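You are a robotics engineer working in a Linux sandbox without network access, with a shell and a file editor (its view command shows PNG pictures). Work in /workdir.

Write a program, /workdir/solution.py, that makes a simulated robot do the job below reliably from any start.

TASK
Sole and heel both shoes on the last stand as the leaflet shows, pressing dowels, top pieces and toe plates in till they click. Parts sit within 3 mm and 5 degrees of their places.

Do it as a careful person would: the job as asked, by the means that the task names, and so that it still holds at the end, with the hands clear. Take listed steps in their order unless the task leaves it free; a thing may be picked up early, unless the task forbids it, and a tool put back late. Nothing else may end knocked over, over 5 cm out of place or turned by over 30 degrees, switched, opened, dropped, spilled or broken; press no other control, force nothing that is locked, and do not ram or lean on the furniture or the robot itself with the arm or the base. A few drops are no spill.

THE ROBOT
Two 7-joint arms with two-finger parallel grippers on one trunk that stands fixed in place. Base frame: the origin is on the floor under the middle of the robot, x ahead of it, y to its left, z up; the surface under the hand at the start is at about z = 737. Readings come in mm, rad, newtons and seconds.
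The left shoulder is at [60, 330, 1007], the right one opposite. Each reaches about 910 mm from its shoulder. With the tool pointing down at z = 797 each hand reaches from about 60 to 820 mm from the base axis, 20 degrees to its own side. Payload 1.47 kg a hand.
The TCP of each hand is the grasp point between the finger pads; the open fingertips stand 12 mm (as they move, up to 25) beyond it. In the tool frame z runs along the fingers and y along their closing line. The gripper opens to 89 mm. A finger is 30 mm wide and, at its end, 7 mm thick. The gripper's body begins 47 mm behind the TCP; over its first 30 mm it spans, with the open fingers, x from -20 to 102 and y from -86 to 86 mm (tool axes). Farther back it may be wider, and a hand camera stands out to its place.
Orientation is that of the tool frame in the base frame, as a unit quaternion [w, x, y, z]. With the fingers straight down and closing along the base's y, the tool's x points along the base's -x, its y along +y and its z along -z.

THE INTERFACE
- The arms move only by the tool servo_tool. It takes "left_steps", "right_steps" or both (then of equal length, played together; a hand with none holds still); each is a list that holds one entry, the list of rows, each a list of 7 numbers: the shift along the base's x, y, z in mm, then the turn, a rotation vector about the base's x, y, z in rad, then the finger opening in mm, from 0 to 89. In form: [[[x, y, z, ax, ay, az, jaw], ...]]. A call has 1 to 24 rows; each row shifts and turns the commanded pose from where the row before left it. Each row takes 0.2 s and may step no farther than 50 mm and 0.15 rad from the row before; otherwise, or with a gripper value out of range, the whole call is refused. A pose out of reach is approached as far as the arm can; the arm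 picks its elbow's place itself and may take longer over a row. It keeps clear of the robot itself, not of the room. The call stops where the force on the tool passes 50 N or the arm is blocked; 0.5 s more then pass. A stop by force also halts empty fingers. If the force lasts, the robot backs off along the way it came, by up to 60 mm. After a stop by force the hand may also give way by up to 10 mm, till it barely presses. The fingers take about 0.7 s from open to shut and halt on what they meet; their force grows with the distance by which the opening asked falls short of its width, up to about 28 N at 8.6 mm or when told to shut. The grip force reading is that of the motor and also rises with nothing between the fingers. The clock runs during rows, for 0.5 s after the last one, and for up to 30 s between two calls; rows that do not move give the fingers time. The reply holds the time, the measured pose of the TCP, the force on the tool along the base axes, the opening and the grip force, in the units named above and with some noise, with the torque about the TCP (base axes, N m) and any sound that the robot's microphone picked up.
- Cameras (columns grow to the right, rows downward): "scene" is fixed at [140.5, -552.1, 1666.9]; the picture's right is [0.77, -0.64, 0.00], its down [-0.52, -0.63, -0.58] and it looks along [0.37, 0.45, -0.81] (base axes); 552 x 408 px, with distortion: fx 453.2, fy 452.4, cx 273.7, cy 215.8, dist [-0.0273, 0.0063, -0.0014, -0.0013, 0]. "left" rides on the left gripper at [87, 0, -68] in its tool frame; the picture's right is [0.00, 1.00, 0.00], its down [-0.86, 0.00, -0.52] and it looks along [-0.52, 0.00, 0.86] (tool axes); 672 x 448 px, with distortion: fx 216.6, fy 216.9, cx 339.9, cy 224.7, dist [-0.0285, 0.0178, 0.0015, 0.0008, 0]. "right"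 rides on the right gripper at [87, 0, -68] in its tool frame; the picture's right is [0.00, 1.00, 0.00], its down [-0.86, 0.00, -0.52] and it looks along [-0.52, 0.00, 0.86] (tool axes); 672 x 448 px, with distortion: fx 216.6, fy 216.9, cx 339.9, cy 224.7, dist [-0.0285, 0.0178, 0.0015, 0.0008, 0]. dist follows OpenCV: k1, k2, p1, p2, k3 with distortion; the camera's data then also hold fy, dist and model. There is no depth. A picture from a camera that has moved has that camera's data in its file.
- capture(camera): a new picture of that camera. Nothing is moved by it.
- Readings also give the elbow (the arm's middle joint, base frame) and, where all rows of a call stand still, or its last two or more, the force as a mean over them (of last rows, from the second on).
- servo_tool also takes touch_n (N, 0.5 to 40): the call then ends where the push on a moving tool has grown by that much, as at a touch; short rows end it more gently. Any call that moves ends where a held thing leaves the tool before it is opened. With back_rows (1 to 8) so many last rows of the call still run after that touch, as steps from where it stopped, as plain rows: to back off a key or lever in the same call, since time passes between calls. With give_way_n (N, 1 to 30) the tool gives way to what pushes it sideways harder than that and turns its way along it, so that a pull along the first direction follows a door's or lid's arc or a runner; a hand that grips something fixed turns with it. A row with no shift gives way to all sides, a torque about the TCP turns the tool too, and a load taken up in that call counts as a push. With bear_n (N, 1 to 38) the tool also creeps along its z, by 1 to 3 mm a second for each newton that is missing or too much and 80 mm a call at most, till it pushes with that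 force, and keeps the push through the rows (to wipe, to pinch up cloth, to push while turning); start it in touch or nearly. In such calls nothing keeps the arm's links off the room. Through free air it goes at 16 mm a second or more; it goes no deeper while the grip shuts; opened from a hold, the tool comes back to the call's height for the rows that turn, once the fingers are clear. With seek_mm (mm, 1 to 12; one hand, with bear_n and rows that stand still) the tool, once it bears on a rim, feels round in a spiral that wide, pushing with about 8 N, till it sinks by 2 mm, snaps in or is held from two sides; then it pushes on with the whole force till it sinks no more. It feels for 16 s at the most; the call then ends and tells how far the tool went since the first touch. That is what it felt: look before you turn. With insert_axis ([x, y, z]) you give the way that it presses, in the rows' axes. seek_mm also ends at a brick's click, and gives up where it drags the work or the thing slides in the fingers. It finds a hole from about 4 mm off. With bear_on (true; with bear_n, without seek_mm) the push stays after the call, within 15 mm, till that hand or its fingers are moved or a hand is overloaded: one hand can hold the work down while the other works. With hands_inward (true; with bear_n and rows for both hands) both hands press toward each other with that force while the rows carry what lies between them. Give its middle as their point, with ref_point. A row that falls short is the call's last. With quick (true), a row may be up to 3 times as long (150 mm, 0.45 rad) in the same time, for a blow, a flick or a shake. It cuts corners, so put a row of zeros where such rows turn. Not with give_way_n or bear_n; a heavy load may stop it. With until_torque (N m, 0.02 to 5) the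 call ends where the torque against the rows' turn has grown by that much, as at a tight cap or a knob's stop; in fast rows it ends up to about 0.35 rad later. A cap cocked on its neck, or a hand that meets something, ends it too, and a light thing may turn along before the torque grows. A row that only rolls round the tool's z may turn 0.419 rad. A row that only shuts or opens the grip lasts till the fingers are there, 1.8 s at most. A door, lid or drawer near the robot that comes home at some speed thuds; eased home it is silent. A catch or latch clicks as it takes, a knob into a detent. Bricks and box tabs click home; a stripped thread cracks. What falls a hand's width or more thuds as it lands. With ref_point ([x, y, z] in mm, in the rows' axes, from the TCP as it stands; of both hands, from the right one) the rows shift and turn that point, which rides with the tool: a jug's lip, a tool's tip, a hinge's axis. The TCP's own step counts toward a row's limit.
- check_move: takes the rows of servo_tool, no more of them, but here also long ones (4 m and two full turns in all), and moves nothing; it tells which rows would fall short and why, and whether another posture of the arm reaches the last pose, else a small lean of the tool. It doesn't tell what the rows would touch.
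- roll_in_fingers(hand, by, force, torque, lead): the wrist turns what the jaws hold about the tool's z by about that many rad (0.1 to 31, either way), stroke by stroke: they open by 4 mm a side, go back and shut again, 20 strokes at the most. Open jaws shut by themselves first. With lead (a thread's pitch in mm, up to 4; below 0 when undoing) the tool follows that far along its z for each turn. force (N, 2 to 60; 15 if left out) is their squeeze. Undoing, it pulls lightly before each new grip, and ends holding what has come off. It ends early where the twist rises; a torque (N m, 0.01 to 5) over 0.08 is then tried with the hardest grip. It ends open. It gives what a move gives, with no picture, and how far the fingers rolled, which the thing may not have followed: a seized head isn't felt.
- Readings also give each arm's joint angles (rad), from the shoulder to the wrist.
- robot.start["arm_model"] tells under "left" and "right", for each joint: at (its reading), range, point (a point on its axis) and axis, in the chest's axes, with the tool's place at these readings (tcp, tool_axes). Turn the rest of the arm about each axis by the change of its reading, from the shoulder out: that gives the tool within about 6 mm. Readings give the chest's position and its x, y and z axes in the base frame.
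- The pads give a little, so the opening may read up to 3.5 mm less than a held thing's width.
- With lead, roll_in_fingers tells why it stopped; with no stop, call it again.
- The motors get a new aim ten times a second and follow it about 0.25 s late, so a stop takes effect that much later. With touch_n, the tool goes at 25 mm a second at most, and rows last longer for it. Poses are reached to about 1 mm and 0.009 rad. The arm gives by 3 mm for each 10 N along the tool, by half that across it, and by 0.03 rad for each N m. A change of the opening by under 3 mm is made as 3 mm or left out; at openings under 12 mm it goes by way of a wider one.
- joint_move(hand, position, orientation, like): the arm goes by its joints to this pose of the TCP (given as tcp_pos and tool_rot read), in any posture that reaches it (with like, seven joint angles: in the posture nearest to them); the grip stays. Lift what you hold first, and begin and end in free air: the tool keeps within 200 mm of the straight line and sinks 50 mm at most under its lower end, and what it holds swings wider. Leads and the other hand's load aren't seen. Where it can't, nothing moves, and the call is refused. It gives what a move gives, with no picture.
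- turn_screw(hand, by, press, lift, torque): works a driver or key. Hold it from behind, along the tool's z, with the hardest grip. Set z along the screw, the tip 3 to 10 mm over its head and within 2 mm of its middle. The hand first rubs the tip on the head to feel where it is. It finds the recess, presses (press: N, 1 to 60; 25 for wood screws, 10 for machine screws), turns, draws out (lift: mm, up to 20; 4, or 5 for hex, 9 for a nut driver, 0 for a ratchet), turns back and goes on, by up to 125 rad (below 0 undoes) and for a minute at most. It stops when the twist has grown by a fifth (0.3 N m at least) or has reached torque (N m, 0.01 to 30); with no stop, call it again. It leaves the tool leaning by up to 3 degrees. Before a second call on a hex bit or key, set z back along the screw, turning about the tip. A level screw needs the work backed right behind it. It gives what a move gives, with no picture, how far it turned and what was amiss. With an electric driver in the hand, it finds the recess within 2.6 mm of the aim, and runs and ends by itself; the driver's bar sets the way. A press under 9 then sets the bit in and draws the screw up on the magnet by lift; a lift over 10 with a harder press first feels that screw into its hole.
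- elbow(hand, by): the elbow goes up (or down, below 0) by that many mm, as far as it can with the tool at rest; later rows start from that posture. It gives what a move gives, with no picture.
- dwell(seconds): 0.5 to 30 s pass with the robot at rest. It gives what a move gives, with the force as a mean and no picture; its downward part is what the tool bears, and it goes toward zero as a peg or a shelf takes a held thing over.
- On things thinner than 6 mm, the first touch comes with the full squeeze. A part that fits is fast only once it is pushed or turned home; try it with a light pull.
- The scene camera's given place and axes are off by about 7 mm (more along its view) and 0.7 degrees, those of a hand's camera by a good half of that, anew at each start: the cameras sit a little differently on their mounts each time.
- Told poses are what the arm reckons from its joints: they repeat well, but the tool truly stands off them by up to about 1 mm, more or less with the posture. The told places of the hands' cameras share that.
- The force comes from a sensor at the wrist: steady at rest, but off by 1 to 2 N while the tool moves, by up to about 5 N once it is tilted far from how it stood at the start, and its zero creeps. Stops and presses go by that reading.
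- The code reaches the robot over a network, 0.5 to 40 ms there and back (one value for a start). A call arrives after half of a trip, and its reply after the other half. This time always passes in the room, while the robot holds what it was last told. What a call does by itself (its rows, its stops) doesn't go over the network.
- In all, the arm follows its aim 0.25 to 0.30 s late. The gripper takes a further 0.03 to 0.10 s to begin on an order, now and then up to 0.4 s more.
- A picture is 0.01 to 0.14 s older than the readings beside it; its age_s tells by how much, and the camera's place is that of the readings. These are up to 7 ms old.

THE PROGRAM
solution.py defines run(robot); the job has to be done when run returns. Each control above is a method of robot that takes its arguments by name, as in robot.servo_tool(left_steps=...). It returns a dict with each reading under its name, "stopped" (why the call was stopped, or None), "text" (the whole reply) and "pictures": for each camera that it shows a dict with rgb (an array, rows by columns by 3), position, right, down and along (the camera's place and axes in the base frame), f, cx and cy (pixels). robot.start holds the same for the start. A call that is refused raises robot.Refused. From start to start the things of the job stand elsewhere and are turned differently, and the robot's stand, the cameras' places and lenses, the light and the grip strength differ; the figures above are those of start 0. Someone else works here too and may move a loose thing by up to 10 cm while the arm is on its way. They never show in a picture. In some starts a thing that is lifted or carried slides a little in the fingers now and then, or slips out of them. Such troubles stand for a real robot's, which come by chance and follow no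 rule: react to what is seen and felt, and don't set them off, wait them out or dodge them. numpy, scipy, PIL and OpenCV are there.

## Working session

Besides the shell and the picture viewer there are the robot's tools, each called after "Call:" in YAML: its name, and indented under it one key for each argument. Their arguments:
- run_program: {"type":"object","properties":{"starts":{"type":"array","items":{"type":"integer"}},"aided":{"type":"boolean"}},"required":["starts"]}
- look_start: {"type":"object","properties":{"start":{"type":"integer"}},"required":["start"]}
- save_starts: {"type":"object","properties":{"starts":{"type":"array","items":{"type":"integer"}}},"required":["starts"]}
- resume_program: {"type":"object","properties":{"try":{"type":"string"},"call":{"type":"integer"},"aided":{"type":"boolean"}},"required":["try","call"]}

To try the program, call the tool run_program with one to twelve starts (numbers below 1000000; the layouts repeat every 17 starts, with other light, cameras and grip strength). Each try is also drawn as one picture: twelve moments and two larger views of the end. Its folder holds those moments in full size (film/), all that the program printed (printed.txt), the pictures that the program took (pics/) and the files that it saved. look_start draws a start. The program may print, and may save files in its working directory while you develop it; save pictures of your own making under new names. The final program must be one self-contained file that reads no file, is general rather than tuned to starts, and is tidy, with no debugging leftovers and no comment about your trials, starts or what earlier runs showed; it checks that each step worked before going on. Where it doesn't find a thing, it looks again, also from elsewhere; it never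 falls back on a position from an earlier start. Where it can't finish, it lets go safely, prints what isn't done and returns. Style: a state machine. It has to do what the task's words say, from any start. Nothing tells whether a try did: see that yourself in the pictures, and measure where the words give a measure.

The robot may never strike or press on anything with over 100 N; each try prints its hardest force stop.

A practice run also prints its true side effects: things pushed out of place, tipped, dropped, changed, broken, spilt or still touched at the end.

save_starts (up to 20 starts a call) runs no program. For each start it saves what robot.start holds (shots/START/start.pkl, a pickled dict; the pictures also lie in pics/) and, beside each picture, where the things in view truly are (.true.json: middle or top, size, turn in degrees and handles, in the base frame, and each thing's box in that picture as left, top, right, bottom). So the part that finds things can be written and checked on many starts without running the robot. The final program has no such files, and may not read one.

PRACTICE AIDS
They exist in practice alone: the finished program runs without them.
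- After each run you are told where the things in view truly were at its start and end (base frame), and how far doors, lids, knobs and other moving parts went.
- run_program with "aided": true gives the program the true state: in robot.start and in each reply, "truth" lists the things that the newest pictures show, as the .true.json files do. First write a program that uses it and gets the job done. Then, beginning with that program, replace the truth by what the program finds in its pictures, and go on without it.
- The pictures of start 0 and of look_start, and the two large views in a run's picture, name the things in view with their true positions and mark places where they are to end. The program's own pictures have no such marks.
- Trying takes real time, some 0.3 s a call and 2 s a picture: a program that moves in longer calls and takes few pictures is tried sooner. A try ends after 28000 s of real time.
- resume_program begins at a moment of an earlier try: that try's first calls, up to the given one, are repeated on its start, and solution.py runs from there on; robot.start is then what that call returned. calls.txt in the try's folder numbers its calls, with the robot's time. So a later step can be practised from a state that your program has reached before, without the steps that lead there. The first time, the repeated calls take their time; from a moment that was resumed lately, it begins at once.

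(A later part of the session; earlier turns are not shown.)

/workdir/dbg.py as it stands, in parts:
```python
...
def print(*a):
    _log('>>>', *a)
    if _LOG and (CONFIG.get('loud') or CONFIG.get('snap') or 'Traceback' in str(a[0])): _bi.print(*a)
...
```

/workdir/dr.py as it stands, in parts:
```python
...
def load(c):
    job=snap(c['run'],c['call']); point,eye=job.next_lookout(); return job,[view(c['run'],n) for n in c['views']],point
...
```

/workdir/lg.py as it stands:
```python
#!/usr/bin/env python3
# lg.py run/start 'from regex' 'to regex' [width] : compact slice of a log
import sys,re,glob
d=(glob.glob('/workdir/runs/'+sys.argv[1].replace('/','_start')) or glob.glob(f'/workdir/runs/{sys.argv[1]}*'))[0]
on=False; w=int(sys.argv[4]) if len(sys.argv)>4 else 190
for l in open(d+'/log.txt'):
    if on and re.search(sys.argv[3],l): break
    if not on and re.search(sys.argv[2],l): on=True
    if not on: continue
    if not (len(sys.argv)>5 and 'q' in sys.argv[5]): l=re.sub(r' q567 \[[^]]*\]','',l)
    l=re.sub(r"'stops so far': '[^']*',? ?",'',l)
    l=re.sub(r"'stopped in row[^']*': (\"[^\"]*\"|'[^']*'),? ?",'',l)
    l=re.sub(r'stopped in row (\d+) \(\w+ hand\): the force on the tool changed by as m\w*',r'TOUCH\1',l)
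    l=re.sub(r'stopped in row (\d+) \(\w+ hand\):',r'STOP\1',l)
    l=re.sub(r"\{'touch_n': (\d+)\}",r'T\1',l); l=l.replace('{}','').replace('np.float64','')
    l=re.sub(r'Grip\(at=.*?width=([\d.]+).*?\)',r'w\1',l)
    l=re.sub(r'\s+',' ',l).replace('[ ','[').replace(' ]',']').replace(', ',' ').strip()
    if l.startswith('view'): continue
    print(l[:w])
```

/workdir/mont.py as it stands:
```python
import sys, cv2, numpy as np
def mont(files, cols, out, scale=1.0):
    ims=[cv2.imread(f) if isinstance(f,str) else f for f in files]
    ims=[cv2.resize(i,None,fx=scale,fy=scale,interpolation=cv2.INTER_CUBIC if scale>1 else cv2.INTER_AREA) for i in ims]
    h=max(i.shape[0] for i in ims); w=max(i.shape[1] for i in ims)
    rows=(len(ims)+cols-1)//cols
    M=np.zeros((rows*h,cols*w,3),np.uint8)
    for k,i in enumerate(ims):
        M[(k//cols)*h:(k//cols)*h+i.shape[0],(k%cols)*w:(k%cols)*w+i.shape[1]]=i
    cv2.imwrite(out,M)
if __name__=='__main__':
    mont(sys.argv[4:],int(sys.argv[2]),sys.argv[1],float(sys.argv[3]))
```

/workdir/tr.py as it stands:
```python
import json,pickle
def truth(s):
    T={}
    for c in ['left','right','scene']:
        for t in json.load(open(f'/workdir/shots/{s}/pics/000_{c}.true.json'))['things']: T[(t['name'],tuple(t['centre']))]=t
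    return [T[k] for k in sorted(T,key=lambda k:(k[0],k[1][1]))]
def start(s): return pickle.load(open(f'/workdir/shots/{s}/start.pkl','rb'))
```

```bash
cd /workdir && ./lg.py 056/78 '== plan .19' 'zzzz' 165 2>/dev/null | grep -vE "^== (find|recover|start_afresh)" | head -150
```

```text
== plan [19] toe plate left call 586 real 1422
#587 t1255 l 22 [-281.6 319.47 79.04] j0 -> [446.5 352.0 1005.6] F [0.5 0.0 0.6] o 0.0 g 22.5 E-16/75/350
#588 t1256 l elbow {'hand': 'left' 'by': 17.92077327346624} -> [446.8 351.9 1005.5] F [0.2 0.0 0.7] o 0.0 g 22.8 E-13/59/351
#589 t1257 l elbow {'hand': 'left' 'by': 15.13333088969057} -> [446.9 351.7 1005.4] F [0.0 -0.1 0.7] o 0.0 g 22.5 E-10/48/351
#590 t1258 l 4 [-51.2 58.09 14.37] j0 -> [395.3 410.0 1019.9] F [0.3 0.1 0.9] o 0.0 g 22.8 E-16/75/359
#591 t1259 l elbow {'hand': 'left' 'by': 18.489418149355515} -> [395.8 410.0 1019.9] F [0.2 -0.3 0.7] o 0.0 g 22.0 E-13/60/360
#592 t1260 l elbow {'hand': 'left' 'by': 14.68735467517672} -> [395.9 409.8 1020.1] F [0.3 -0.3 0.8] o 0.0 g 22.3 E-13/59/360
#593 t1260 l elbow {'hand': 'left' 'by': 14.699701137622469} -> [395.9 409.8 1020.1] F [0.1 -0.3 0.6] o 0.0 g 22.6 E-13/59/360
#594 t1262 l 3 [-25.6 29.04 7.19] j0 -> [370.3 438.6 1027.4] F [0.1 -0.3 0.5] o 0.0 g 22.0 E-15/71/367
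#595 t1262 l elbow {'hand': 'left' 'by': 16.907131053892954} -> [370.2 438.8 1027.3] F [0.2 -0.1 0.5] o 0.0 g 22.4 E-11/51/368
#596 t1263 l elbow {'hand': 'left' 'by': 13.918350468468134} -> [370.2 438.8 1027.4] F [0.1 -0.1 0.4] o 0.0 g 22.2 E-11/51/368
#597 t1264 l elbow {'hand': 'left' 'by': 13.916969002777023} -> [370.2 438.8 1027.4] F [0.1 -0.1 0.5] o 0.0 g 22.4 E-11/51/368
== approach [19] toe plate left call 597 real 1440
plan right cost 140 w40.0 (False 0 -8 0) pick [626.65 -394.76 782.98] yaw -16.3 tilt 172.0 put [547.67 127.56 937.41] yaw -55.2 tilt 139.0
>>> HOLD r 140 40 (0 0 -8 0) via set down
#598 t1268 r 15 [190.88 8.8 -195.83] j53 -> [560.6 -433.3 830.7] F [-0.4 1.3 0.3] o 53.2 g 0.1 E4/19/406
fit toe plate v[103] q0.95 s1.00 [632.35 -395.64 760.47] yaw -17.1 tilt 0.7 d [-0.69 0.95 -2.49] [-0.74 0.08 -0.74]
#600 t1270 r 7 [62.79 40.93 -30.43] j53 -> [623.5 -392.2 800.5] F [-0.4 1.2 0.1] o 53.2 g 0.0 E7/28/458
fit toe plate v[103 104] q0.88 s1.00 [632.45 -396.66 761.19] yaw -16.5 tilt 1.6 d [0.05 -1.01 0.7] [0.11 1.38 0.56]
fit toe plate v[103 104] q0.88 s1.00 [632.36 -396.71 761.22] yaw -16.8 tilt 0.0 d [-0.04 -0.04 0.05] [-0.01 0.01 -0.34]
== grasp [19] toe plate left call 601 real 1445
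#602 t1272 r 6 [2.54 -2.52 -19.16] j53 T5 -> [626.5 -395.2 781.7] F [-0.6 1.2 -0.1] o 53.2 g 0.1 E7/27/462
#603 t1273 r 3 [-0.3 0.25 -0.27] j53 T5 -> [625.6 -395.0 781.1] F [-0.7 1.0 -0.2] o 53.2 g 0.1 E7/27/461
#604 t1274 r 3 [0.24 0.13 0.09] j53 T5 -> [626.0 -394.5 781.3] F [-0.3 0.9 -0.1] o 53.2 g 0.1 E7/27/461
#605 t1276 r 8 [0. 0. 0.] j28 -> [625.6 -394.5 781.4] F [-0.2 1.2 -0.2] o 40.0 g 26.9 E7/27/460
#606 t1278 r 5 [-0.4 0.29 30.15] j28 -> [625.7 -394.4 811.2] F [-0.3 1.1 -0.4] o 40.0 g 26.7 E6/25/462
== carry [19] toe plate left call 606 real 1451
== set_down [19] toe plate left call 606 real 1451
#607 t1280 r 24 [-50.13 335.58 156.3] j28 -> [625.6 -394.6 929.7] F [-0.4 1.3 -0.4] o 27.7 g 0.0 E4/16/485 STOP5 the held thing left the tool; the comma
>>> Setback: STOP5 the held thing left the tool; the commanded pose is now the measured one
#608 t1283 r 8 [0. 0. 0.] j53 -> [626.0 -394.6 929.5] F [-0.1 1.1 0.1] o 52.9 g 0.2 E4/16/485
#609 t1284 r 4 [0. 0. 22.] j53 -> [625.2 -394.3 951.9] F [-0.1 0.9 -0.2] o 52.9 g 0.0 E4/15/491
== search [19] toe plate left call 609 real 1456
#610 t1289 r 15 [-13.1 -20.63 -86.63] j89 T10 -> [613.0 -415.3 864.7] F [0.0 1.1 -0.1] o 88.8 g 0.1 E0/1/459
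#612 t1294 r 23 [-6.45 36.91 -0.71] j89 -> [605.9 -377.7 864.9] F [-0.1 0.9 0.3] o 88.8 g 0.1 E8/34/425
fit mat v[105 106] q0.00 s0.00 [629.65 403.76 751.45] yaw 14.2 tilt 0.0 d [0. 0. 0.] [0. 0. -0.]
fit mat v[105 106] q0.00 s0.00 [629.65 403.76 751.45] yaw 14.2 tilt 0.0 d [0. 0. 0.] [0. 0. -0.]
fit mat v[105 106] q0.80 s0.57 [632.7 -198.78 751.9] yaw 5.2 tilt 0.0 d [-3.42 -1.48 0.45] [-0.04 -0.02 -0.65]
fit mat v[105 106] q0.80 s0.57 [632.7 -198.78 751.9] yaw 5.2 tilt 0.0 d [-3.43 -1.48 0.45] [-0.04 -0.02 2.35]
fit mat v[105 106] q0.39 s0.64 [635.88 -233.01 751.81] yaw 5.2 tilt 0.0 d [1.81 -2.97 0.36] [0. -0.01 2.29]
fit mat v[105 106] q0.77 s0.57 [632.8 -198.44 751.79] yaw 5.4 tilt 0.1 d [-3.33 -1.14 0.35] [-0.02 0.06 -0.46]
locate toe plate v[105 106] 1.0s
== search [19] toe plate left call 613 real 1464
#614 t1297 r 8 [-11.97 49.3 72.19] j89 -> [594.4 -329.2 937.0] F [-0.4 1.3 0.5] o 88.8 g 0.0 E3/11/414
#616 t1300 r 8 [9.62 -70.87 14.3] j89 -> [604.1 -399.9 951.3] F [-0.3 0.9 0.1] o 88.8 g 0.1 E5/19/446
fit mat v[107 108] q0.00 s0.01 [629.65 403.76 751.45] yaw 14.2 tilt 0.0 d [0. 0. 0.] [0. 0. -0.]
fit mat v[107 108] q0.00 s0.01 [629.65 403.76 751.45] yaw 14.2 tilt 0.0 d [0. 0. 0.] [0. 0. -0.]
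fit mat v[107 108] q0.96 s0.77 [632.92 -199.24 751.68] yaw 5.1 tilt 0.0 d [-3.2 -1.94 0.23] [-0.02 0.01 -0.73]
fit mat v[107 108] q0.96 s0.77 [632.92 -199.24 751.68] yaw 5.1 tilt 0.0 d [-3.2 -1.94 0.23] [-0.02 0.01 -0.73]
fit mat v[107 108] q0.53 s0.84 [635.78 -230.71 751.6] yaw 5.2 tilt 0.0 d [1.7 -0.67 0.15] [-0.03 0. 2.3]
fit mat v[107 108] q0.96 s0.77 [633.05 -199. 751.61] yaw 5.2 tilt 0.1 d [-3.08 -1.7 0.16] [-0.03 0.05 -0.67]
locate toe plate v[107 108] 3.1s
== search [19] toe plate left call 617 real 1472
#618 t1306 r 11 [-183.94 -31.43 59.48] j89 -> [420.4 -432.0 1010.3] F [-0.4 1.0 0.1] o 88.8 g 0.0 E-20/91/376
#619 t1307 r elbow {'hand': 'right' 'by': 22.897987679843027} -> [420.8 -431.7 1010.2] F [-0.5 1.0 0.1] o 88.8 g 0.0 E-13/61/376
#620 t1308 r elbow {'hand': 'right' 'by': 16.073290375390116} -> [420.7 -431.8 1010.3] F [-0.4 0.8 0.3] o 88.8 g 0.1 E-11/50/376
#621 t1309 r 4 [-50.16 -8.57 16.22] j89 -> [370.5 -440.5 1026.7] F [-0.3 0.8 -0.1] o 88.8 g 0.0 E-17/76/369
#622 t1310 r elbow {'hand': 'right' 'by': 17.72206799174205} -> [370.4 -440.3 1026.4] F [-0.3 0.8 -0.2] o 88.8 g 0.1 E-13/58/369
#623 t1310 r elbow {'hand': 'right' 'by': 14.730192231535057} -> [370.4 -440.4 1026.6] F [-0.4 0.9 -0.2] o 88.8 g 0.1 E-13/60/369
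#624 t1311 r elbow {'hand': 'right' 'by': 14.822801206073791} -> [370.4 -440.4 1026.6] F [-0.3 0.9 -0.3] o 88.8 g 0.0 E-13/60/369
#625 t1317 l 24 [377.82 -190.04 -215.52] j89 -> [747.3 248.8 811.4] F [0.1 0.8 0.9] o 88.8 g 0.1 E6/16/576
#626 t1318 l 1 [0. 0. 0.] j89 -> [746.8 249.0 811.2] F [0.1 0.6 1.1] o 88.8 g 0.0 E6/15/575
#628 t1320 l 9 [19.62 -12.57 42.83] j89 -> [767.2 236.0 854.3] F [0.1 -0.2 0.7] o 88.8 g 0.1 E21/24/635
fit mat v[109 110] q0.63 s0.46 [628.94 404.32 751.78] yaw 14.3 tilt 0.0 d [-0.71 0.56 0.33] [0.02 0.03 0.09]
fit mat v[109 110] q0.63 s0.46 [628.94 404.32 751.78] yaw 14.3 tilt 0.0 d [4.51 1.89 0.33] [0.02 0.03 0.09]
fit mat v[109 110] q0.43 s0.48 [620.87 436.43 751.72] yaw 14.5 tilt 0.0 d [-0.82 1.3 0.27] [-0.02 0.04 -2.73]
fit mat v[109 110] q0.63 s0.46 [629.02 404.23 751.82] yaw 14.3 tilt 0.0 d [-0.64 0.47 0.38] [0.02 0.03 0.08]
fit mat v[109 110] q0.46 s0.10 [636.48 -201.43 751.45] yaw 4.8 tilt 0.0 d [0.35 -4.13 0.] [0. -0. -1.04]
fit mat v[109 110] q0.03 s0.10 [636.13 -197.34 751.45] yaw 5.9 tilt 0.0 d [0. -0.04 0.01] [0. -0. -0.01]
locate toe plate v[109 110] 0.0s
== search [19] toe plate left call 629 real 1486
#630 t1325 l 21 [-347.55 178.59 151.11] j89 -> [418.8 414.0 1005.1] F [0.1 -0.2 0.2] o 88.8 g 0.0 E-18/82/379
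#631 t1326 l elbow {'hand': 'left' 'by': 19.6967347715879} -> [419.2 414.7 1005.8] F [0.0 0.0 0.6] o 88.8 g 0.1 E-13/59/380
#632 t1327 l elbow {'hand': 'left' 'by': 14.889039881250028} -> [419.1 414.7 1005.7] F [0.0 0.0 0.6] o 88.8 g 0.0 E-13/59/379
#633 t1328 l elbow {'hand': 'left' 'by': 14.871884399123019} -> [419.1 414.6 1005.8] F [0.0 0.1 0.7] o 88.8 g 0.1 E-13/59/379
#634 t1329 l 4 [-49.65 25.51 21.59] j89 -> [369.8 439.7 1027.3] F [0.2 0.1 0.6] o 88.8 g 0.0 E-17/80/367
#635 t1330 l elbow {'hand': 'left' 'by': 18.94581118027577} -> [369.9 439.7 1027.3] F [0.1 0.2 0.5] o 88.8 g 0.1 E-13/62/368
#636 t1331 l elbow {'hand': 'left' 'by': 15.242286432069932} -> [369.8 439.9 1027.2] F [0.3 0.1 0.7] o 88.8 g 0.0 E-11/52/368
#637 t1332 l elbow {'hand': 'left' 'by': 14.134298000110448} -> [369.9 439.9 1027.3] F [0.4 0.0 0.6] o 88.8 g 0.1 E-11/52/368
#638 t1337 r 24 [390.08 194.64 -104.34] j89 -> [761.6 -246.3 923.5] F [-0.4 1.4 0.2] o 88.8 g 0.0 E6/18/561
#639 t1339 r 5 [65.01 32.44 -17.39] j89 -> [826.7 -213.7 905.8] F [-0.4 1.5 0.3] o 88.8 g 0.0 E8/14/612
#641 t1341 r 9 [-0.02 10.35 1.41] j89 -> [826.3 -203.3 907.7] F [-0.4 1.3 0.3] o 88.8 g 0.1 E8/14/618
fit mat v[111 112] q0.65 s0.25 [627.73 407.63 751.44] yaw 14.4 tilt 0.0 d [-1.92 3.87 -0.] [-0.01 -0. 0.15]
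fit mat v[111 112] q0.64 s0.25 [628.88 404.72 751.65] yaw 14.3 tilt 0.1 d [-0.77 0.96 0.21] [-0.05 -0.04 0.07]
fit mat v[111 112] q0.80 s0.55 [631.86 -199.97 751.63] yaw 5.1 tilt 0.0 d [-4.26 -2.67 0.19] [0.03 -0.02 -0.83]
fit mat v[111 112] q0.80 s0.54 [629.31 -200.23 751.63] yaw 5.1 tilt 0.0 d [-2. 2.99 0.18] [0.03 -0.01 -0.79]
fit mat v[111 112] q0.28 s0.83 [750.21 -189.48 751.61] yaw 5.1 tilt 0.0 d [1.42 -3.77 0.16] [0.03 0.01 -3.83]
fit mat v[111 112] q0.77 s0.56 [634.84 -199.73 751.72] yaw 5.2 tilt 0.0 d [-1.29 -2.42 0.28] [-0. -0. -0.72]
locate toe plate v[111 112] 0.0s
== search [19] toe plate left call 642 real 1500
#643 t1345 r 15 [-170.92 -167.22 -77.02] j89 -> [655.1 -370.2 831.1] F [-0.2 1.0 0.2] o 88.8 g 0.0 E21/80/469
#644 t1346 r elbow {'hand': 'right' 'by': 22.5514552015311} -> [656.3 -369.8 830.6] F [-0.5 1.1 0.2] o 88.8 g 0.0 E15/57/471
#646 t1351 r 23 [2.98 -46.83 1.21] j89 -> [658.4 -416.3 832.8] F [-0.2 1.0 -0.2] o 88.8 g 0.1 E-6/21/496
fit mat v[113 114] q0.00 s0.00 [629.65 403.76 751.45] yaw 14.2 tilt 0.0 d [0. 0. 0.] [0. 0. -0.]
fit mat v[113 114] q0.00 s0.00 [629.65 403.76 751.45] yaw 14.2 tilt 0.0 d [0. 0. 0.] [0. 0. -0.]
fit mat v[113 114] q0.86 s0.37 [632.43 -199.48 751.84] yaw 5.2 tilt 0.1 d [-3.7 -2.18 0.39] [-0.07 0.01 -0.72]
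fit mat v[113 114] q0.86 s0.37 [632.43 -199.48 751.84] yaw 5.2 tilt 0.1 d [-3.7 -2.18 0.39] [-0.07 0.01 2.28]
fit mat v[113 114] q0.45 s0.44 [680.13 -195.33 751.58] yaw 5.2 tilt 0.0 d [6.45 -1.9 0.13] [-0.04 -0.01 -0.65]
fit mat v[113 114] q0.50 s0.37 [636.31 -198.83 751.51] yaw 5.6 tilt 0.0 d [0.18 -1.53 0.07] [-0.02 0.01 -0.29]
>>> Setback: a mat has been moved
== survey [19] toe plate left call 647 real 1507
#648 t1355 r 13 [-26.38 169.63 137.11] j89 -> [631.2 -246.7 970.0] F [-0.1 1.3 0.2] o 88.8 g 0.0 E-1/3/440
#650 t1359 r 19 [29.5 49.44 8.64] j89 -> [660.3 -198.6 978.7] F [-0.5 0.8 -0.2] o 88.8 g 0.1 E-9/26/562
fit leaflet v[115 116] q0.97 s0.33 [829.39 -211.03 750.23] yaw 6.5 tilt 60.3 d [8.43 10.92 2.21] [0.29 -0.29 1.95]
locate sole v[115 116] 0.2s
locate top piece v[115 116] 0.6s
locate pale lift v[115 116] 0.2s
locate dark lift v[115 116] 0.2s
locate cork filler v[115 116] 0.2s
locate shank v[115 116] 0.3s
fit mat v[115 116] q0.96 s0.92 [633.52 -199.45 751.67] yaw 5.2 tilt 0.0 d [1.09 0.03 0.22] [0.01 -0. 0.04]
fit mat v[115 116] q0.96 s0.92 [633.52 -199.45 751.67] yaw 5.2 tilt 0.0 d [1.09 0.02 0.22] [0.01 -0. 3.04]
fit mat v[115 116] q0.59 s0.88 [630.82 -169.63 751.64] yaw 5.2 tilt 0.0 d [1.79 -7.76 0.19] [0. 0.01 3.04]
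fit mat v[115 116] q0.96 s0.92 [633.48 -199.45 751.66] yaw 5.2 tilt 0.0 d [1.05 0.02 0.22] [0.01 -0.01 0.04]
locate toe plate v[115 116] 2.8s [739.9 33.55 893.44] yaw 4.5 tilt 0.0
locate dowel v[115 116] 2.5s
== search [19] toe plate left call 651 real 1520
#652 t1371 r 15 [-48.2 -216.33 -113.43] j89 -> [612.5 -415.5 865.9] F [-0.2 1.3 0.0] o 88.8 g 0.0 E-3/12/457
#654 t1373 r 7 [-26.52 -28.11 -18.7] j89 -> [586.6 -443.5 847.3] F [0.0 1.4 -0.1] o 88.8 g 0.0 E-4/17/421
fit mat v[117 118] q0.00 s0.00 [629.65 403.76 751.45] yaw 14.2 tilt 0.0 d [0. 0. 0.] [0. 0. -0.]
fit mat v[117 118] q0.00 s0.00 [629.65 403.76 751.45] yaw 14.2 tilt 0.0 d [0. 0. 0.] [0. 0. -0.]
fit mat v[117 118] q0.91 s0.56 [633.09 -197.52 752.03] yaw 5.2 tilt 0.0 d [0.67 1.95 0.59] [-0.04 0. 0.04]
fit mat v[117 118] q0.92 s0.56 [633.1 -197.51 752.03] yaw 5.2 tilt 0.0 d [-4.7 1.48 0.59] [-0.04 0. 0.04]
fit mat v[117 118] q0.47 s0.63 [597.77 -201.01 751.89] yaw 4.8 tilt 0.1 d [-2.43 1.38 0.44] [0.07 -0.03 -0.4]
fit mat v[117 118] q0.85 s0.56 [633.24 -198.4 752.26] yaw 5.2 tilt 0.0 d [0.81 1.08 0.81] [-0.01 0.03 0.04]
locate toe plate v[117 118] 2.3s
== search [19] toe plate left call 655 real 1531
#656 t1377 r 7 [-8.8 3.29 93.28] j89 -> [577.6 -440.3 941.0] F [-0.2 1.6 0.3] o 88.8 g 0.0 E-0/1/393
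#658 t1380 r 12 [37.03 47.05 11.59] j89 -> [614.8 -393.5 952.7] F [-0.4 1.0 -0.2] o 88.8 g 0.1 E-3/12/481
fit mat v[119 120] q0.08 s0.19 [628.41 407.77 751.45] yaw 14.5 tilt 0.0 d [-1.24 4.01 0.] [-0. -0. 0.28]
fit mat v[119 120] q0.01 s0.19 [629.59 403.99 751.5] yaw 14.3 tilt 0.0 d [-0.06 0.23 0.05] [-0.01 -0.02 0.03]
fit mat v[119 120] q0.93 s0.73 [632.79 -199.22 751.81] yaw 5.3 tilt 0.1 d [0.36 0.25 0.36] [-0.06 -0.03 0.1]
fit mat v[119 120] q0.93 s0.73 [632.79 -199.22 751.8] yaw 5.3 tilt 0.1 d [-4.52 -5.61 0.36] [-0.06 -0.03 0.1]
fit mat v[119 120] q0.46 s0.78 [638.13 -256.61 751.72] yaw 5.2 tilt 0.0 d [1.33 -8.79 0.27] [-0.03 0.02 3.06]
fit mat v[119 120] q0.92 s0.73 [632.78 -199.24 751.82] yaw 5.2 tilt 0.1 d [0.35 0.23 0.38] [-0.07 -0.04 0.09]
locate toe plate v[119 120] 3.1s
== search [19] toe plate left call 659 real 1539
#660 t1387 r 15 [-244.8 -46.4 74.3] j89 -> [369.7 -439.8 1026.4] F [-0.5 0.8 -0.2] o 88.8 g 0.2 E7/33/366
#661 t1392 l 24 [378.22 -191.24 -215.42] j89 -> [748.8 248.6 811.8] F [0.4 0.1 1.4] o 88.8 g 0.0 E4/11/576
#662 t1393 l 1 [0. 0. 0.] j89 -> [748.6 248.6 811.4] F [0.4 0.3 1.0] o 88.8 g 0.1 E5/12/575
#664 t1396 l 9 [17.82 -12.17 42.63] j89 -> [766.1 236.8 853.0] F [-0.1 0.0 0.5] o 88.8 g 0.0 E20/24/633
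fit mat v[121 122] q0.64 s0.46 [629.13 404.02 751.62] yaw 14.4 tilt 0.0 d [-0.52 0.26 0.17] [0.01 0.04 0.19]
fit mat v[121 122] q0.64 s0.46 [629.13 404.02 751.62] yaw 14.4 tilt 0.0 d [4.7 1.59 0.17] [0.01 0.04 0.19]
fit mat v[121 122] q0.43 s0.47 [620.07 439.45 751.62] yaw 14.4 tilt 0.1 d [-0.3 -0.91 0.18] [-0.05 0.04 -2.81]
fit mat v[121 122] q0.64 s0.46 [629.16 404. 751.66] yaw 14.4 tilt 0.0 d [-0.5 0.24 0.22] [0.01 0.04 0.14]
fit mat v[121 122] q0.47 s0.10 [632.62 -201.71 751.45] yaw 4.9 tilt 0.0 d [0.19 -2.23 0.] [0. -0. -0.24]
fit mat v[121 122] q0.43 s0.10 [632.51 -200.46 751.59] yaw 5.0 tilt 0.1 d [0.09 -0.98 0.14] [0.05 -0.02 -0.11]
locate toe plate v[121 122] 0.0s
== search [19] toe plate left call 665 real 1549
#666 t1401 l 21 [-346.59 177.89 152.25] j89 -> [419.7 414.8 1004.9] F [0.2 0.1 0.5] o 88.8 g 0.0 E-18/80/380
```

```bash
cd /workdir && ./lg.py 056/78 '== search .19. toe plate left call 665' 'zzzz' 150 2>/dev/null | grep -vE "^== (find|recover|start_afresh|plan)|fit mat|fit leaf|elbow|locate [^t]|locate top" | grep -E "^==|>>>|locate|plan|fit toe|T10|T3" | head -90; python3 off.py 3 0.9 056/78:107- 108- 113- 114- 119- 120-
```

```text
== search [19] toe plate left call 665 real 1549
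locate toe plate v[123 124] 0.0s
== search [19] toe plate left call 676 real 1562
locate toe plate v[125 126] 2.4s [673.61 -408.66 745.53] yaw 176.2 tilt 180.0
== approach [19] toe plate left call 681 real 1595
plan right cost 29 w0.0 (False 0 0 0) pick [645.25 -413.4 768.59] yaw 4.8 tilt 180.0 put [685.1 -410.04 768.59] yaw 4.8 tilt 180.0
>>> HOLD r 29 0 (0 0 0 0) via slide
fit toe plate v[127] q0.94 s1.00 [672.66 -407.36 743.61] yaw 176.2 tilt 179.5 d [-0.95 1.31 -1.92] [-0.45 -0.11 -0.01]
>>> tight
#684 t1458 r 7 [39.11 61.26 -35.25] j13 T10 -> [644.9 -411.1 788.5] F [-0.6 1.0 -0.1] o 13.2 g 0.1 E-3/11/516
fit toe plate v[127 128] q0.96 s1.00 [673.38 -408.56 744.93] yaw 176.6 tilt 178.3 d [0.74 -1.16 1.33] [-1.23 0.46 0.48]
fit toe plate v[127 128] q0.94 s1.00 [673.41 -408.58 744.99] yaw 176.2 tilt 180.0 d [0.02 -0.07 0.06] [-0.02 0.01 -0.49]
== slide [19] toe plate left call 685 real 1612
#687 t1462 r 11 [0.85 -1.56 -20.59] j0 T3 -> [645.1 -412.3 768.9] F [-0.5 0.8 0.2] o 0.0 g 20.1 E-3/11/515 TOUCH11
#689 t1466 r 14 [40.05 3.28 0.] j0 T10 -> [685.8 -409.4 769.5] F [-0.6 1.0 -0.2] o 0.0 g 20.3 E-4/12/555
== survey [19] toe plate left call 690 real 1619
locate toe plate v[129 130] 3.1s [740. 33.99 893.24] yaw 4.8 tilt 0.0
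== search [19] toe plate left call 694 real 1631
locate toe plate v[131 132] 2.7s [712.25 -405.21 745.6] yaw 178.5 tilt 180.0
== approach [19] toe plate left call 699 real 1668
plan right cost 29 w0.0 (False 0 0 0) pick [683.93 -409.38 768.67] yaw 4.8 tilt 180.0 put [723.79 -406.02 768.67] yaw 4.8 tilt 180.0
>>> HOLD r 29 0 (0 0 0 0) via slide
fit toe plate v[133] q0.93 s1.00 [711.41 -404.37 743.65] yaw 178.7 tilt 179.4 d [-0.85 0.85 -1.96] [-0.56 -0.15 0.18]
>>> tight
#702 t1524 r 7 [39.99 60.11 -34.22] j13 T10 -> [683.4 -407.8 789.5] F [-0.7 0.8 -0.2] o 12.3 g 0.1 E-3/9/551
fit toe plate v[133 134] q0.95 s1.00 [712.1 -405.48 744.96] yaw 179.1 tilt 177.9 d [0.7 -1.07 1.31] [-1.55 0.16 0.49]
fit toe plate v[133 134] q0.93 s1.00 [712.12 -405.52 745.] yaw 178.6 tilt 180.0 d [0.02 -0.1 0.05] [-0.02 0. -0.52]
== slide [19] toe plate left call 703 real 1686
#705 t1529 r 11 [0.83 -1.57 -20.61] j0 T3 -> [684.6 -408.8 768.8] F [-0.4 0.7 0.3] o 0.0 g 22.8 E-3/10/552 TOUCH11
#707 t1533 r 14 [39.99 3.68 0.] j0 T10 -> [724.6 -404.8 769.3] F [-0.4 0.6 -0.2] o 0.0 g 22.7 E-4/9/592
== survey [19] toe plate left call 708 real 1693
locate toe plate v[135 136] 3.2s [739.9 33.15 893.57] yaw 4.6 tilt 0.0
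== search [19] toe plate left call 712 real 1706
locate toe plate v[137 138] 4.3s [751.67 -402.27 745.17] yaw 178.5 tilt 180.0
== approach [19] toe plate left call 716 real 1741
plan right cost 34 w0.0 (False 0 0 0) pick [723.36 -406.45 768.24] yaw 4.8 tilt 180.0 put [763.21 -403.08 768.24] yaw 4.8 tilt 180.0
>>> HOLD r 34 0 (0 0 0 0) via slide
fit toe plate v[139] q0.94 s1.00 [750.76 -401.69 743.56] yaw 178.6 tilt 179.6 d [-0.92 0.6 -1.61] [-0.42 -0.15 0.1]
>>> tight
#719 t1588 r 7 [39.13 59.01 -33.92] j13 T10 -> [722.9 -405.8 788.7] F [-0.5 0.7 -0.2] o 12.3 g 0.1 E-11/25/592
fit toe plate v[139 140] q0.95 s1.00 [751.39 -402.87 745.26] yaw 179.1 tilt 178.3 d [0.63 -1.15 1.7] [-1.28 0.2 0.49]
fit toe plate v[139 140] q0.93 s1.00 [751.39 -402.93 745.27] yaw 178.7 tilt 180.0 d [0. -0.11 0.02] [-0. 0. -0.44]
== slide [19] toe plate left call 720 real 1757
#722 t1592 r 11 [0.75 -1.59 -20.24] j0 T3 -> [723.7 -407.3 769.1] F [-0.9 1.0 0.7] o 0.0 g 22.6 E-11/25/592
#723 t1595 r 14 [40.14 4.02 0.] j0 T10 -> [763.9 -402.8 769.2] F [-0.6 1.0 -0.4] o 0.0 g 22.8 E-12/15/632
== search [19] toe plate left call 724 real 1763
locate toe plate v[141 142] 6.3s [790.93 -398.62 746.41] yaw 178.7 tilt 180.0
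== approach [19] toe plate left call 728 real 1792
plan right cost 41 w0.0 (False 0 0 0) pick [811.06 -426.58 773.13] yaw 4.8 tilt 160.0 put [780.5 -400.78 773.13] yaw 4.8 tilt 160.0
>>> HOLD r 41 0 (0 0 0 0) via slide
fit toe plate v[143] q0.95 s1.00 [790.74 -398.53 746.09] yaw 178.8 tilt 180.0 d [-0.19 0.08 -0.32] [0.03 -0.01 0.07]
>>> tight
#731 t1633 r 7 [57.8 -49.74 -15.83] j13 T10 -> [802.8 -426.4 793.1] F [-0.3 1.0 -0.1] o 13.2 g 0.0 E-14/32/596
fit toe plate v[143 144] q0.96 s0.75 [790.36 -399.18 744.56] yaw 179.0 tilt 179.0 d [-0.41 -0.63 -1.55] [-0.53 -0.9 0.16]
fit toe plate v[143 144] q0.96 s0.75 [790.33 -399.2 744.5] yaw 179.0 tilt 180.0 d [0. -0.04 -0.04] [-0. -0.01 0.02]
== slide [19] toe plate left call 732 real 1808
#734 t1637 r 12 [7.18 0.06 -22.25] j0 T3 -> [808.6 -427.2 773.0] F [-0.3 1.2 0.4] o 0.0 g 21.1 E-15/31/602 TOUCH12
#736 t1641 r 14 [-29.96 26.4 0.] j0 T10 -> [779.2 -400.4 774.1] F [-0.1 0.9 -0.2] o 0.0 g 20.8 E-13/35/570
== survey [19] toe plate left call 737 real 1815
locate toe plate v[145 146] 3.7s [765.99 -385.97 746.24] yaw 155.3 tilt 180.0 [739.96 33.36 893.56] yaw 4.5 tilt 0.0
== approach [19] toe plate left call 741 real 1846
plan right cost 39 w0.0 (False 0 0 0) pick [730.8 -393.96 770.22] yaw -40.2 tilt 160.0 put [770.66 -390.6 770.22] yaw -40.2 tilt 160.0
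>>> HOLD r 39 0 (0 0 0 0) via slide
fit toe plate v[147] q0.95 s1.00 [765.38 -385.65 746.02] yaw 155.3 tilt 180.0 d [-0.61 0.32 -0.23] [0.01 0.02 0.03]
fit toe plate v[147 148] q0.95 s1.00 [765.37 -385.48 744.65] yaw 155.3 tilt 180.0 d [-0. 0.16 -1.36] [-0. -0.02 0.03]
fit toe plate v[147 148] q0.95 s1.00 [765.37 -385.48 744.64] yaw 155.3 tilt 180.0 d [-0. 0.01 -0.01] [0. 0. 0.01]
== slide [19] toe plate left call 745 real 1863
#747 t1685 r 12 [4.84 5.92 -22.06] j0 T3 -> [730.5 -393.3 769.4] F [-0.7 0.9 0.3] o 0.0 g 22.9 E-15/44/557 TOUCH12
#749 t1690 r 14 [40.48 2.87 0.] j0 T10 -> [770.4 -390.4 771.4] F [-1.6 1.0 2.8] o 0.0 g 22.9 E-16/35/594
== search [19] toe plate left call 750 real 1870
locate toe plate v[149 150] 4.5s [798.86 -382.22 745.63] yaw 158.0 tilt 180.0
== approach [19] toe plate left call 754 real 1897
plan right cost 38 w0.0 (False 0 0 0) pick [826.7 -365.9 772.35] yaw 4.8 tilt 160.0 put [786.84 -369.27 772.35] yaw 4.8 tilt 160.0
>>> HOLD r 38 0 (0 0 0 0) via slide
fit toe plate v[151] q0.94 s1.00 [798.09 -382.28 745.14] yaw 158.1 tilt 179.7 d [-0.78 -0.06 -0.5] [0.03 -0.28 0.12]
>>> tight
#757 t1724 r 7 [47.76 59.02 -15.56] j13 T10 -> [817.8 -366.7 792.7] F [-0.3 1.2 0.0] o 13.2 g 0.1 E-13/26/603
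fit toe plate v[151 152] q0.93 s0.74 [798.39 -382.69 745.48] yaw 157.8 tilt 173.8 d [0.1 -0.42 0.22] [0.15 -5.94 -0.26]
fit toe plate v[151 152] q0.92 s0.73 [798.34 -382.68 745.65] yaw 157.9 tilt 180.0 d [0.17 0.02 0.29] [-0. -0.01 0.02]
== slide [19] toe plate left call 758 real 1912
#760 t1728 r 11 [8.06 0.15 -20.27] j0 T3 -> [826.3 -366.9 773.1] F [-0.3 1.1 -0.2] o 0.0 g 20.5 E-13/24/612
#761 t1731 r 14 [-39.35 -2.9 0.] j0 T10 -> [787.0 -369.8 773.0] F [0.0 1.0 -0.1] o 0.0 g 20.7 E-13/35/574
== survey [19] toe plate left call 762 real 1918
locate toe plate v[153 154] 4.0s [773.21 -387.99 752.1] yaw -165.1 tilt 32.2 [740.1 33.28 893.47] yaw 4.5 tilt 0.0
== approach [19] toe plate left call 766 real 1936
plan right cost 128 w40.0 (False 180 24 0) pick [766.74 -392.16 773.5] yaw 17.4 tilt 170.6 put [665.36 142.42 925.98] yaw 35.0 tilt 155.0
>>> HOLD r 128 40 (0 180 24 0) via set down
fit toe plate v[155] q0.60 s1.00 [773.92 -390.5 753.2] yaw -166.2 tilt 31.6 d [0.69 -2.51 1.1] [-0.23 0.55 -1.21]
>>> Setback: the toe plate is not where it was
== search [19] toe plate left call 768 real 1945
```

View /workdir/v/a.png

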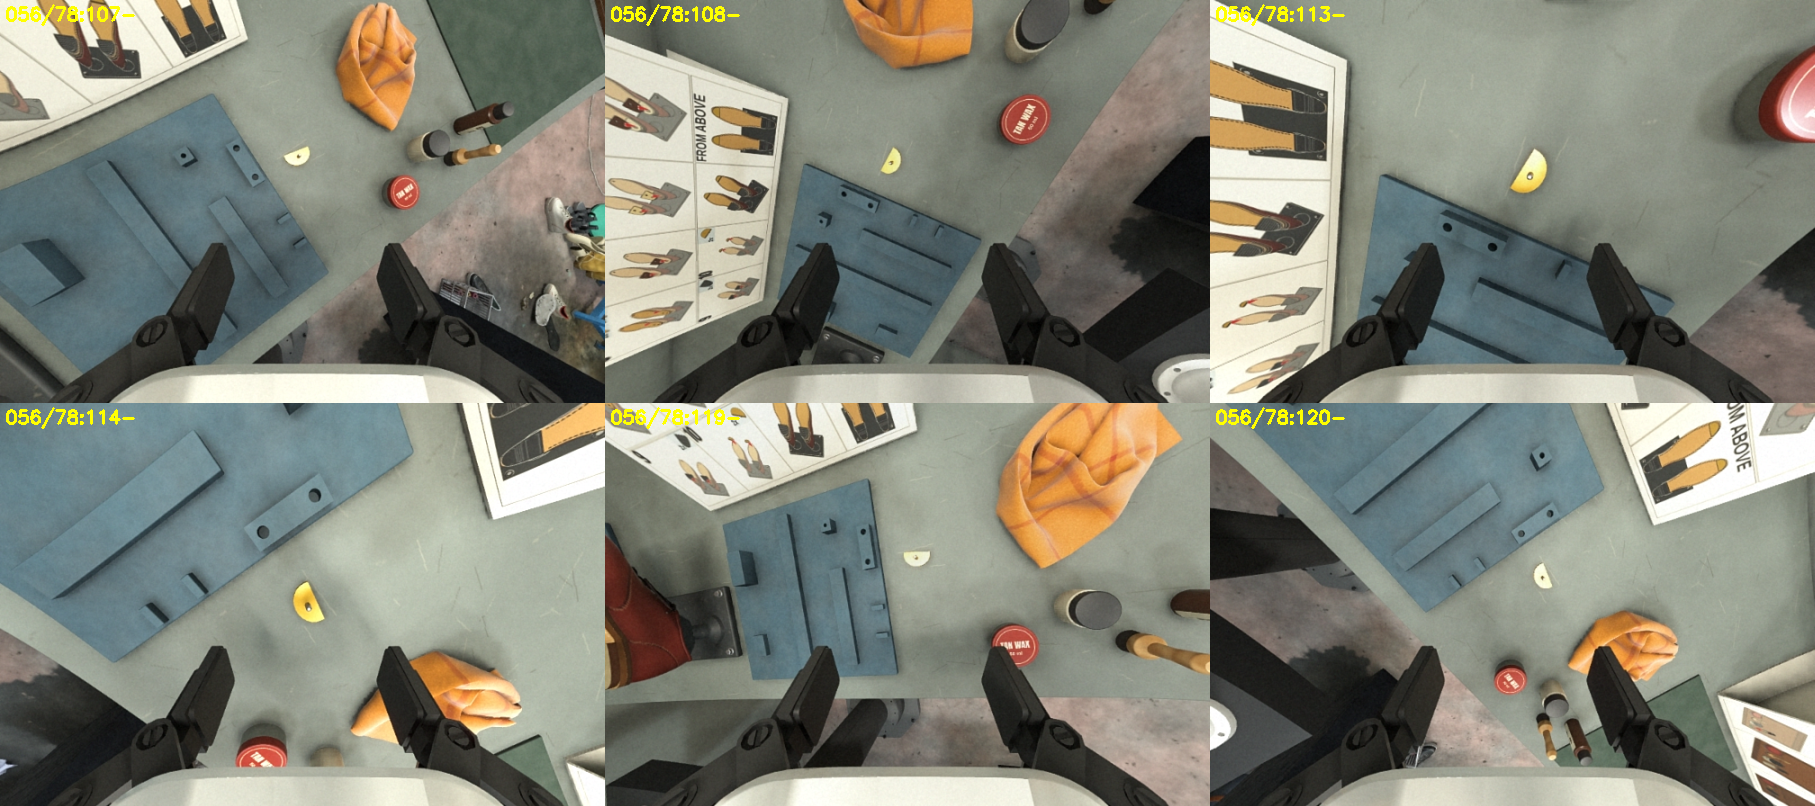

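```bash
cd /workdir && python3 -c "
import pickle;print([k for k in pickle.load(open('runs/056_start78/snaps.pkl','rb')) if k>600][:30])"; python3 t53.py 056/78 680; sed -n 330,471p src/c_vision.py; grep -n "BRASS" -A2 src/b_shapes.py | head; grep -n "class Solid" -A60 src/b_shapes.py
```

```text
[601, 607, 609, 613, 617, 629, 642, 647, 651, 655, 659, 665, 676, 681, 690, 694, 699, 708, 712, 716, 724, 728, 737, 741, 750, 754, 762, 766, 768, 772]


def cover(shape, views, pose):
    """How well a solid at this pose covers a patch of its colour, and no more."""
    score = 0.0
    for view in views:
        points, normal, _ = shape.contour(view, pose)
        at = view.project(apply(pose, points))
        inside, outside = likeness(sample(view.tone, np.stack([at - 1.5 * normal, at + 2 * normal])),
                                   shape.colour)
        shown = view.shows(apply(pose, points))
        score += ((inside - outside) * shown).sum() / (shown.sum() + 3)
    return score / len(views)


def solid_guesses(shape, views, spot):
    """The likeliest poses of a solid round a spot, one for each way in which it can rest."""
    choices = [[frame(*spot - sunk * UP) for sunk in (0, 5, 10)] if shape is DOWEL and not pitch else
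               [frame(*spot, yaw, pitch) @ frame(*-shape.middle) for yaw in range(0, 360, 15)]
               for pitch in shape.rests if pitch < 180]
    best = [max(poses, key=lambda pose: cover(shape, views, pose)) for poses in choices]
    return [pose for pose in best if cover(shape, views, pose) > 0.15]


class Traces:
    """The edges in a view that have a shape's colour on one side and that no known thing explains."""

    def __init__(self, shape, view, known, obstacles):
        self.view = view = copy.deepcopy(view)
        eye, size = view.pose[:3, 3], view.clear.shape
        for part in known:
            walls = apply(part.pose, part.shape.walls())
            view.hide(walls[obstacles.free_share(eye, walls[:, 0] + UP) == 1])
        self.clear = cv2.erode(view.clear, None, borderValue=0)
        ways = 800 * view.rays(np.mgrid[1.5:size[1]:4, 1.5:size[0]:4].T)
        shares = [obstacles.free_share(eye, eye + row) for row in ways]
        self.depth = 800 * cv2.resize(np.array(shares), size[::-1], interpolation=cv2.INTER_NEAREST)
        y, x = np.mgrid[-5:6, -5:6]
        like, steps, insides = np.sqrt(likeness(view.tone, shape.colour)), [], []
        for cos, sin in COMPASS:
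            across, along = x * cos + y * sin, y * cos - x * sin
            kernel = across * np.exp(-across ** 2 / 1.6 - along ** 2 / 14)
            steps.append(norm(cv2.filter2D(view.rgb, -1, 2 * kernel / abs(kernel).sum())))
            insides.append(np.roll(like, (round(2 * sin), round(2 * cos)), (0, 1)))
        steps = np.maximum(steps - np.roll(steps, 4, 0) - 2, 0)
        self.edges = insides * steps / (steps + 8) * self.clear
        self.fields = {width: np.array([cv2.GaussianBlur(cv2.dilate(edges, np.ones((width, width))), (0, 0), width / 3)
                                        for edges in self.edges]) for width in (3, 5)}

    def draw(self, count):
        """Some of the edges, by chance: points near where their lines of sight end, and outward ways."""
        weights = self.edges.max(0).ravel().astype(float) ** 4 + 1e-12
        row, column = np.unravel_index(CHANCE.choice(weights.size, count, p=weights / weights.sum()), self.clear.shape)
        ways = self.view.rays(np.c_[column, row])
        outward = self.view.rays(np.c_[column, row] + COMPASS[self.edges[:, row, column].argmax(0)]) - ways
        far = self.depth[row, column] - CHANCE.normal(6, 10, count)
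        return self.view.pose[:3, 3] + far[:, None] * ways, unit(outward)

    def support(self, points, normal, width=3):
        """How well the edges bear out contours, given by their points and their normals in the picture."""
        column, row = self.view.project(points).round().clip(0, np.subtract(self.clear.shape[::-1], 1)).astype(int).T
        way = np.round(np.arctan2(*normal.T[::-1]) * 8 / np.pi).astype(int)
        shown = self.clear[row, column] * (norm(points - self.view.pose[:3, 3]).T < self.depth[row, column] + 14)
        return (self.fields[width][way, row, column] * shown).mean(0) / (0.75 * shown.mean(0) + 0.25)


def traced_guesses(shape, traces, near, radius):
    """The likeliest poses of a part in any attitude: chance guesses, bettered by chance steps."""

    def scores(turns, middles, width):
        points, inner = (loop @ turns.swapaxes(1, 2) + middles[:, None] for loop in (rim, rim - normals))
        total = 0
        for trace in traces:
            at = trace.view.project(points)
            normal = (np.roll(at, 1, 1) - np.roll(at, -1, 1))[..., ::-1] * [1, -1]
            normal *= np.sign(((at - trace.view.project(inner)) * normal).sum(2, keepdims=True))
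            facing = abs(((turns @ shape.section[:3, 2]) * unit(middles - trace.view.pose[:3, 3])).sum(1))
            total = total + trace.support(points, normal, width) * np.minimum(facing + 0.4, 1)
        return total

    rim, normals = shape.skeleton()
    points, outward = (np.concatenate(drawn) for drawn in zip(*(trace.draw(40000) for trace in traces)))
    remoteness = norm((points - near)[:, :2]).clip(radius) + CHANCE.random(len(points))
    chosen = CHANCE.permutation(np.argsort(remoteness)[:20000])
    count = len(chosen)
    pitches = CHANCE.choice(np.intersect1d(shape.rests, (0, 180)), count)
    rests = Rotation.from_euler("yz", np.c_[pitches, CHANCE.uniform(0, 360, count)], degrees=True)
    leans = Rotation.from_rotvec(CHANCE.normal(0, (1, 1, 0), (count, 3))
                                 * CHANCE.choice((0, 0, 0.2, 0.5, 1.2), (count, 1)))
    turns = (leans * rests).as_matrix() @ shape.section[:3, :3].T
    fitting = (outward[chosen, None] @ turns)[:, 0] @ normals.T + CHANCE.uniform(0, 0.05, (count, len(rim)))
    middles = points[chosen] - (turns @ rim[fitting.argmax(1), :, None])[..., 0]
    score = scores(turns, middles, 5)
    for kept, stride, width in [(300, 4, 5), (200, 3, 5), (100, 2, 5),
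                                (60, 2, 3), (60, 1.5, 3), (60, 1, 3), (60, 0.6, 3)]:
        best = np.argsort(-score)[:kept].repeat(4200 // kept)
        steps = CHANCE.normal(0, stride, (4200, 7)) * np.tile(np.linspace(0, 1, 4200 // kept), kept)[:, None]
        turns = Rotation.from_rotvec(steps[:, :3] * [2.5, 2.5, 1] / shape.radius).as_matrix() @ turns[best]
        middles = middles[best] + steps[:, 3:6] + 2 * steps[:, 6:] * unit(middles[best] - traces[0].view.pose[:3, 3])
        score = scores(turns, middles, width)
        best = score.reshape(kept, -1).argmax(1) + np.arange(0, 4200, 4200 // kept)
        turns, middles, score = turns[best], middles[best], score[best]
    guesses = []
    for i in np.argsort(-score):
        guess = pose_of(turns[i], middles[i]) @ frame(*-shape.middle)
        if all(shape.apart(guess, other) > 12 for other in guesses):
            guesses.append(guess)
    return guesses[:5]


def calibrate(edges, fix, stand, touch):
    """The camera's fix and the stand's pose that agree best with all the views of the stand.

    edges are the views, each with the stand's edges as found in it; touch is the heel seat's
    height as felt, or None.
    """

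    def unpack(x):
        return fix @ pose_of(turn_matrix(x[3:6]), x[:3]), stand @ frame(*x[6:10])

    def misses(x):
        new_fix, new_stand = unpack(x)
        parts = []
        for (view, (points, found, normal, weight, _)), error in zip(edges, x[10:].reshape(-1, 6)):
            view.pose = view.told @ new_fix @ pose_of(turn_matrix(error[3:]), error[:3])
            parts.append(((view.project(apply(new_stand, points)) - found) * normal).sum(1) * weight)
        beliefs = np.r_[new_fix[:3, 3] / 7, turn_vector(new_fix) / 0.5,
                        (x[10:].reshape(-1, 6) / [0.3, 0.3, 0.3, 0.1, 0.1, 0.1]).ravel(),
                        0.0 if touch is None else (new_stand[2, 3] - touch) / 0.15]
        return np.concatenate(parts), beliefs

    x = np.zeros(10 + 6 * len(edges))
    for _ in range(5):
        seen, beliefs = misses(x)
        now = np.r_[seen, beliefs]
        slopes = np.stack([np.concatenate(misses(x + 0.01 * e)) - now for e in np.eye(len(x))], 1) * 100
        width = max(0.5, 2 * np.median(abs(seen[seen != 0])))
        trust = np.r_[2 / (1 + (seen / width) ** 2), np.ones(len(beliefs))]
        x -= np.linalg.solve(slopes.T @ (slopes * trust[:, None]), slopes.T @ (trust * now))
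    return unpack(x)


255:BRASS = Colour((1.2, 0.62, 0.1), (0.6, 0.36, 1.5), 1.0,
256-               [Colour((0.5, 0.38, 0.8), (0.25, 0.14, 0.6)), Colour((0.12, 0.05, 1.1), (0.2, 0.2, 0.45)),
257-                Colour((1.35, 0.8, -1.4), (0.6, 0.42, 0.8))])
258:TOE_PLATE = Solid("toe plate", [(outline(PLATE_OUTLINE), z) for z in (0, -4)], BRASS,
259-                  [Grip((-5, 0, 0), 90, 0, 40.0, 6.0, 5), Grip((1, 0, 0), 0, 0, 20.9, 6.0, 0)],
260-                  (0, 49, -53, 90, -90, 180), peg=12.0)
176:class Solid(Shape):
177-    """A small convex body, known by its silhouette."""
178-
179-    section = frame(pitch=90)
180-
181-    def __init__(self, name, layers, colour, grips, rests, twins=None, peg=0.0):
182-        self.corners = np.concatenate([np.c_[loop, np.full(len(loop), z)] for loop, z in layers])
183-        self.core = np.c_[self.corners[:, :2], self.corners[:, 2].clip(-4, 4)]    # never inside a hole
184-        self.inner = 0.5 * (self.corners + self.corners.mean(0))
185-        cloud = np.r_[[(self.corners[:, 2].min() - peg) * UP], self.corners]
186-        super().__init__(name, cloud, np.ptp(self.corners[:, 2]), colour, grips, rests, twins)
187-        self.middle = (self.corners.min(0) + self.corners.max(0)) / 2
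188-
189-    def walls(self):
190-        return self.corners[None]
191-
192-    def skeleton(self):
193-        flat = along_loop(rectangle(self.low[2], self.high[2], self.low[1], self.high[1]), np.inf, 24)
194-        return flat @ self.section[:3, :2].T
195-
196-    def contour(self, view, pose):
197-        seen = view.project(apply(pose, self.corners))
198-        hull = cv2.convexHull(seen.astype(np.float32), returnPoints=False)[:, 0]
199-        points, normal = along_loop(seen[hull], np.inf, 64, self.corners[hull])
200-        return points, normal, np.zeros(len(points))
201-
202-
203-def shoes_shape(places):
204-    """The bare undersides of the shoes at these places: pairs of mirror and y."""
205-    loops, holes = [], []
206-    for mirror, y in places:
207-        loops.append(grown(outline(SOLE_OUTLINE, mirror, y), -0.15))
208-        holes += [circle(x, y, 4.05) for x in DOWEL_HOLES]
209-        holes += [circle(TOE_HOLE[0], y + mirror * TOE_HOLE[1], 2.8),
210-                  rectangle(53.1, 120.9, y - 8.25, y + 8.25),
211-                  grown(outline(CORK_OUTLINE, mirror, y), 0.65)]
212-    return Sheet("shoes", loops, holes, 4.0, Colour((0.78, -0.03, 0.1), (0.2, 0.12, 0.8)),
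213-                 bent=places[0][0], step=2.0 * len(places))
214-
215-
216-def sole_shape(mirror):
217-    holes = HEEL_HOLES + [circle(TOE_HOLE[0], mirror * TOE_HOLE[1], 2.9)]
218-    grips = [Grip((68, mirror * 2.7, rise(68)), 90, -SLOPE, 54.5, 5.6, 0),
219-             Grip((36, mirror * 1.0, 0), 90, 0, 53.0, 5.6, 25),
220-             Grip((138, 0, RISE), 90, 0, 77.8, 5.6, 30),
221-             Grip((120, mirror * 0.4, RISE), 90, 0, 77.3, 5.6, 50),
222-             Grip((156, mirror * -0.5, RISE), 90, 0, 77.3, 5.6, 50)]
223-    return Sheet("sole", [grown(outline(SOLE_OUTLINE, mirror), 0.1)], holes, 5.0,
224-                 Colour((0.63, 0.08, 0.4), (0.15, 0.1, 0.7)), grips, (0, 180), bent=mirror, step=3.0)
225-
226-
227-def cork_shape(mirror):
228-    grips = [Grip((162, mirror * -3.0, 0), 0, 0, 62.2, 4.6, 0),
229-             Grip((147, mirror * -0.5, 0), 90, 0, 52.0, 4.6, 25)]
230-    return Sheet("cork filler", [outline(CORK_OUTLINE, mirror)], [], 4.0,
231-                 Colour((0.78, 0.07, 0.15), (0.16, 0.1, 0.7)), grips, (0, 180))
232-
233-
234-HEEL_HOLES = [circle(x, 0, 4.2) for x in DOWEL_HOLES]
235-HEEL_GRIPS = [Grip((14, 0, 0), 0, 0, 64.0, 6.0, 0), Grip((36, 0, 0), 90, 0, 53.5, 6.0, 35)]
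236-STAND = shoes_shape([(mirror, -mirror * SHOE_SPACING / 2) for mirror in MIRROR.values()])Traceback (most recent call last):
  File "/workdir/t53.py", line 4, in <module>
    job=snap(run,call); S=job.bench.stand; print(ps(S))
  File "/workdir/off.py", line 17, in snap
    job=Job.__new__(Job); name,job.__dict__=_unpickle(zlib.decompress(S[call if call is not None else min(S)]),Link(R))
                                                                      ~^^^^^^^^^^^^^^^^^^^^^^^^^^^^^^^^^^^^^^
KeyError: 680
```

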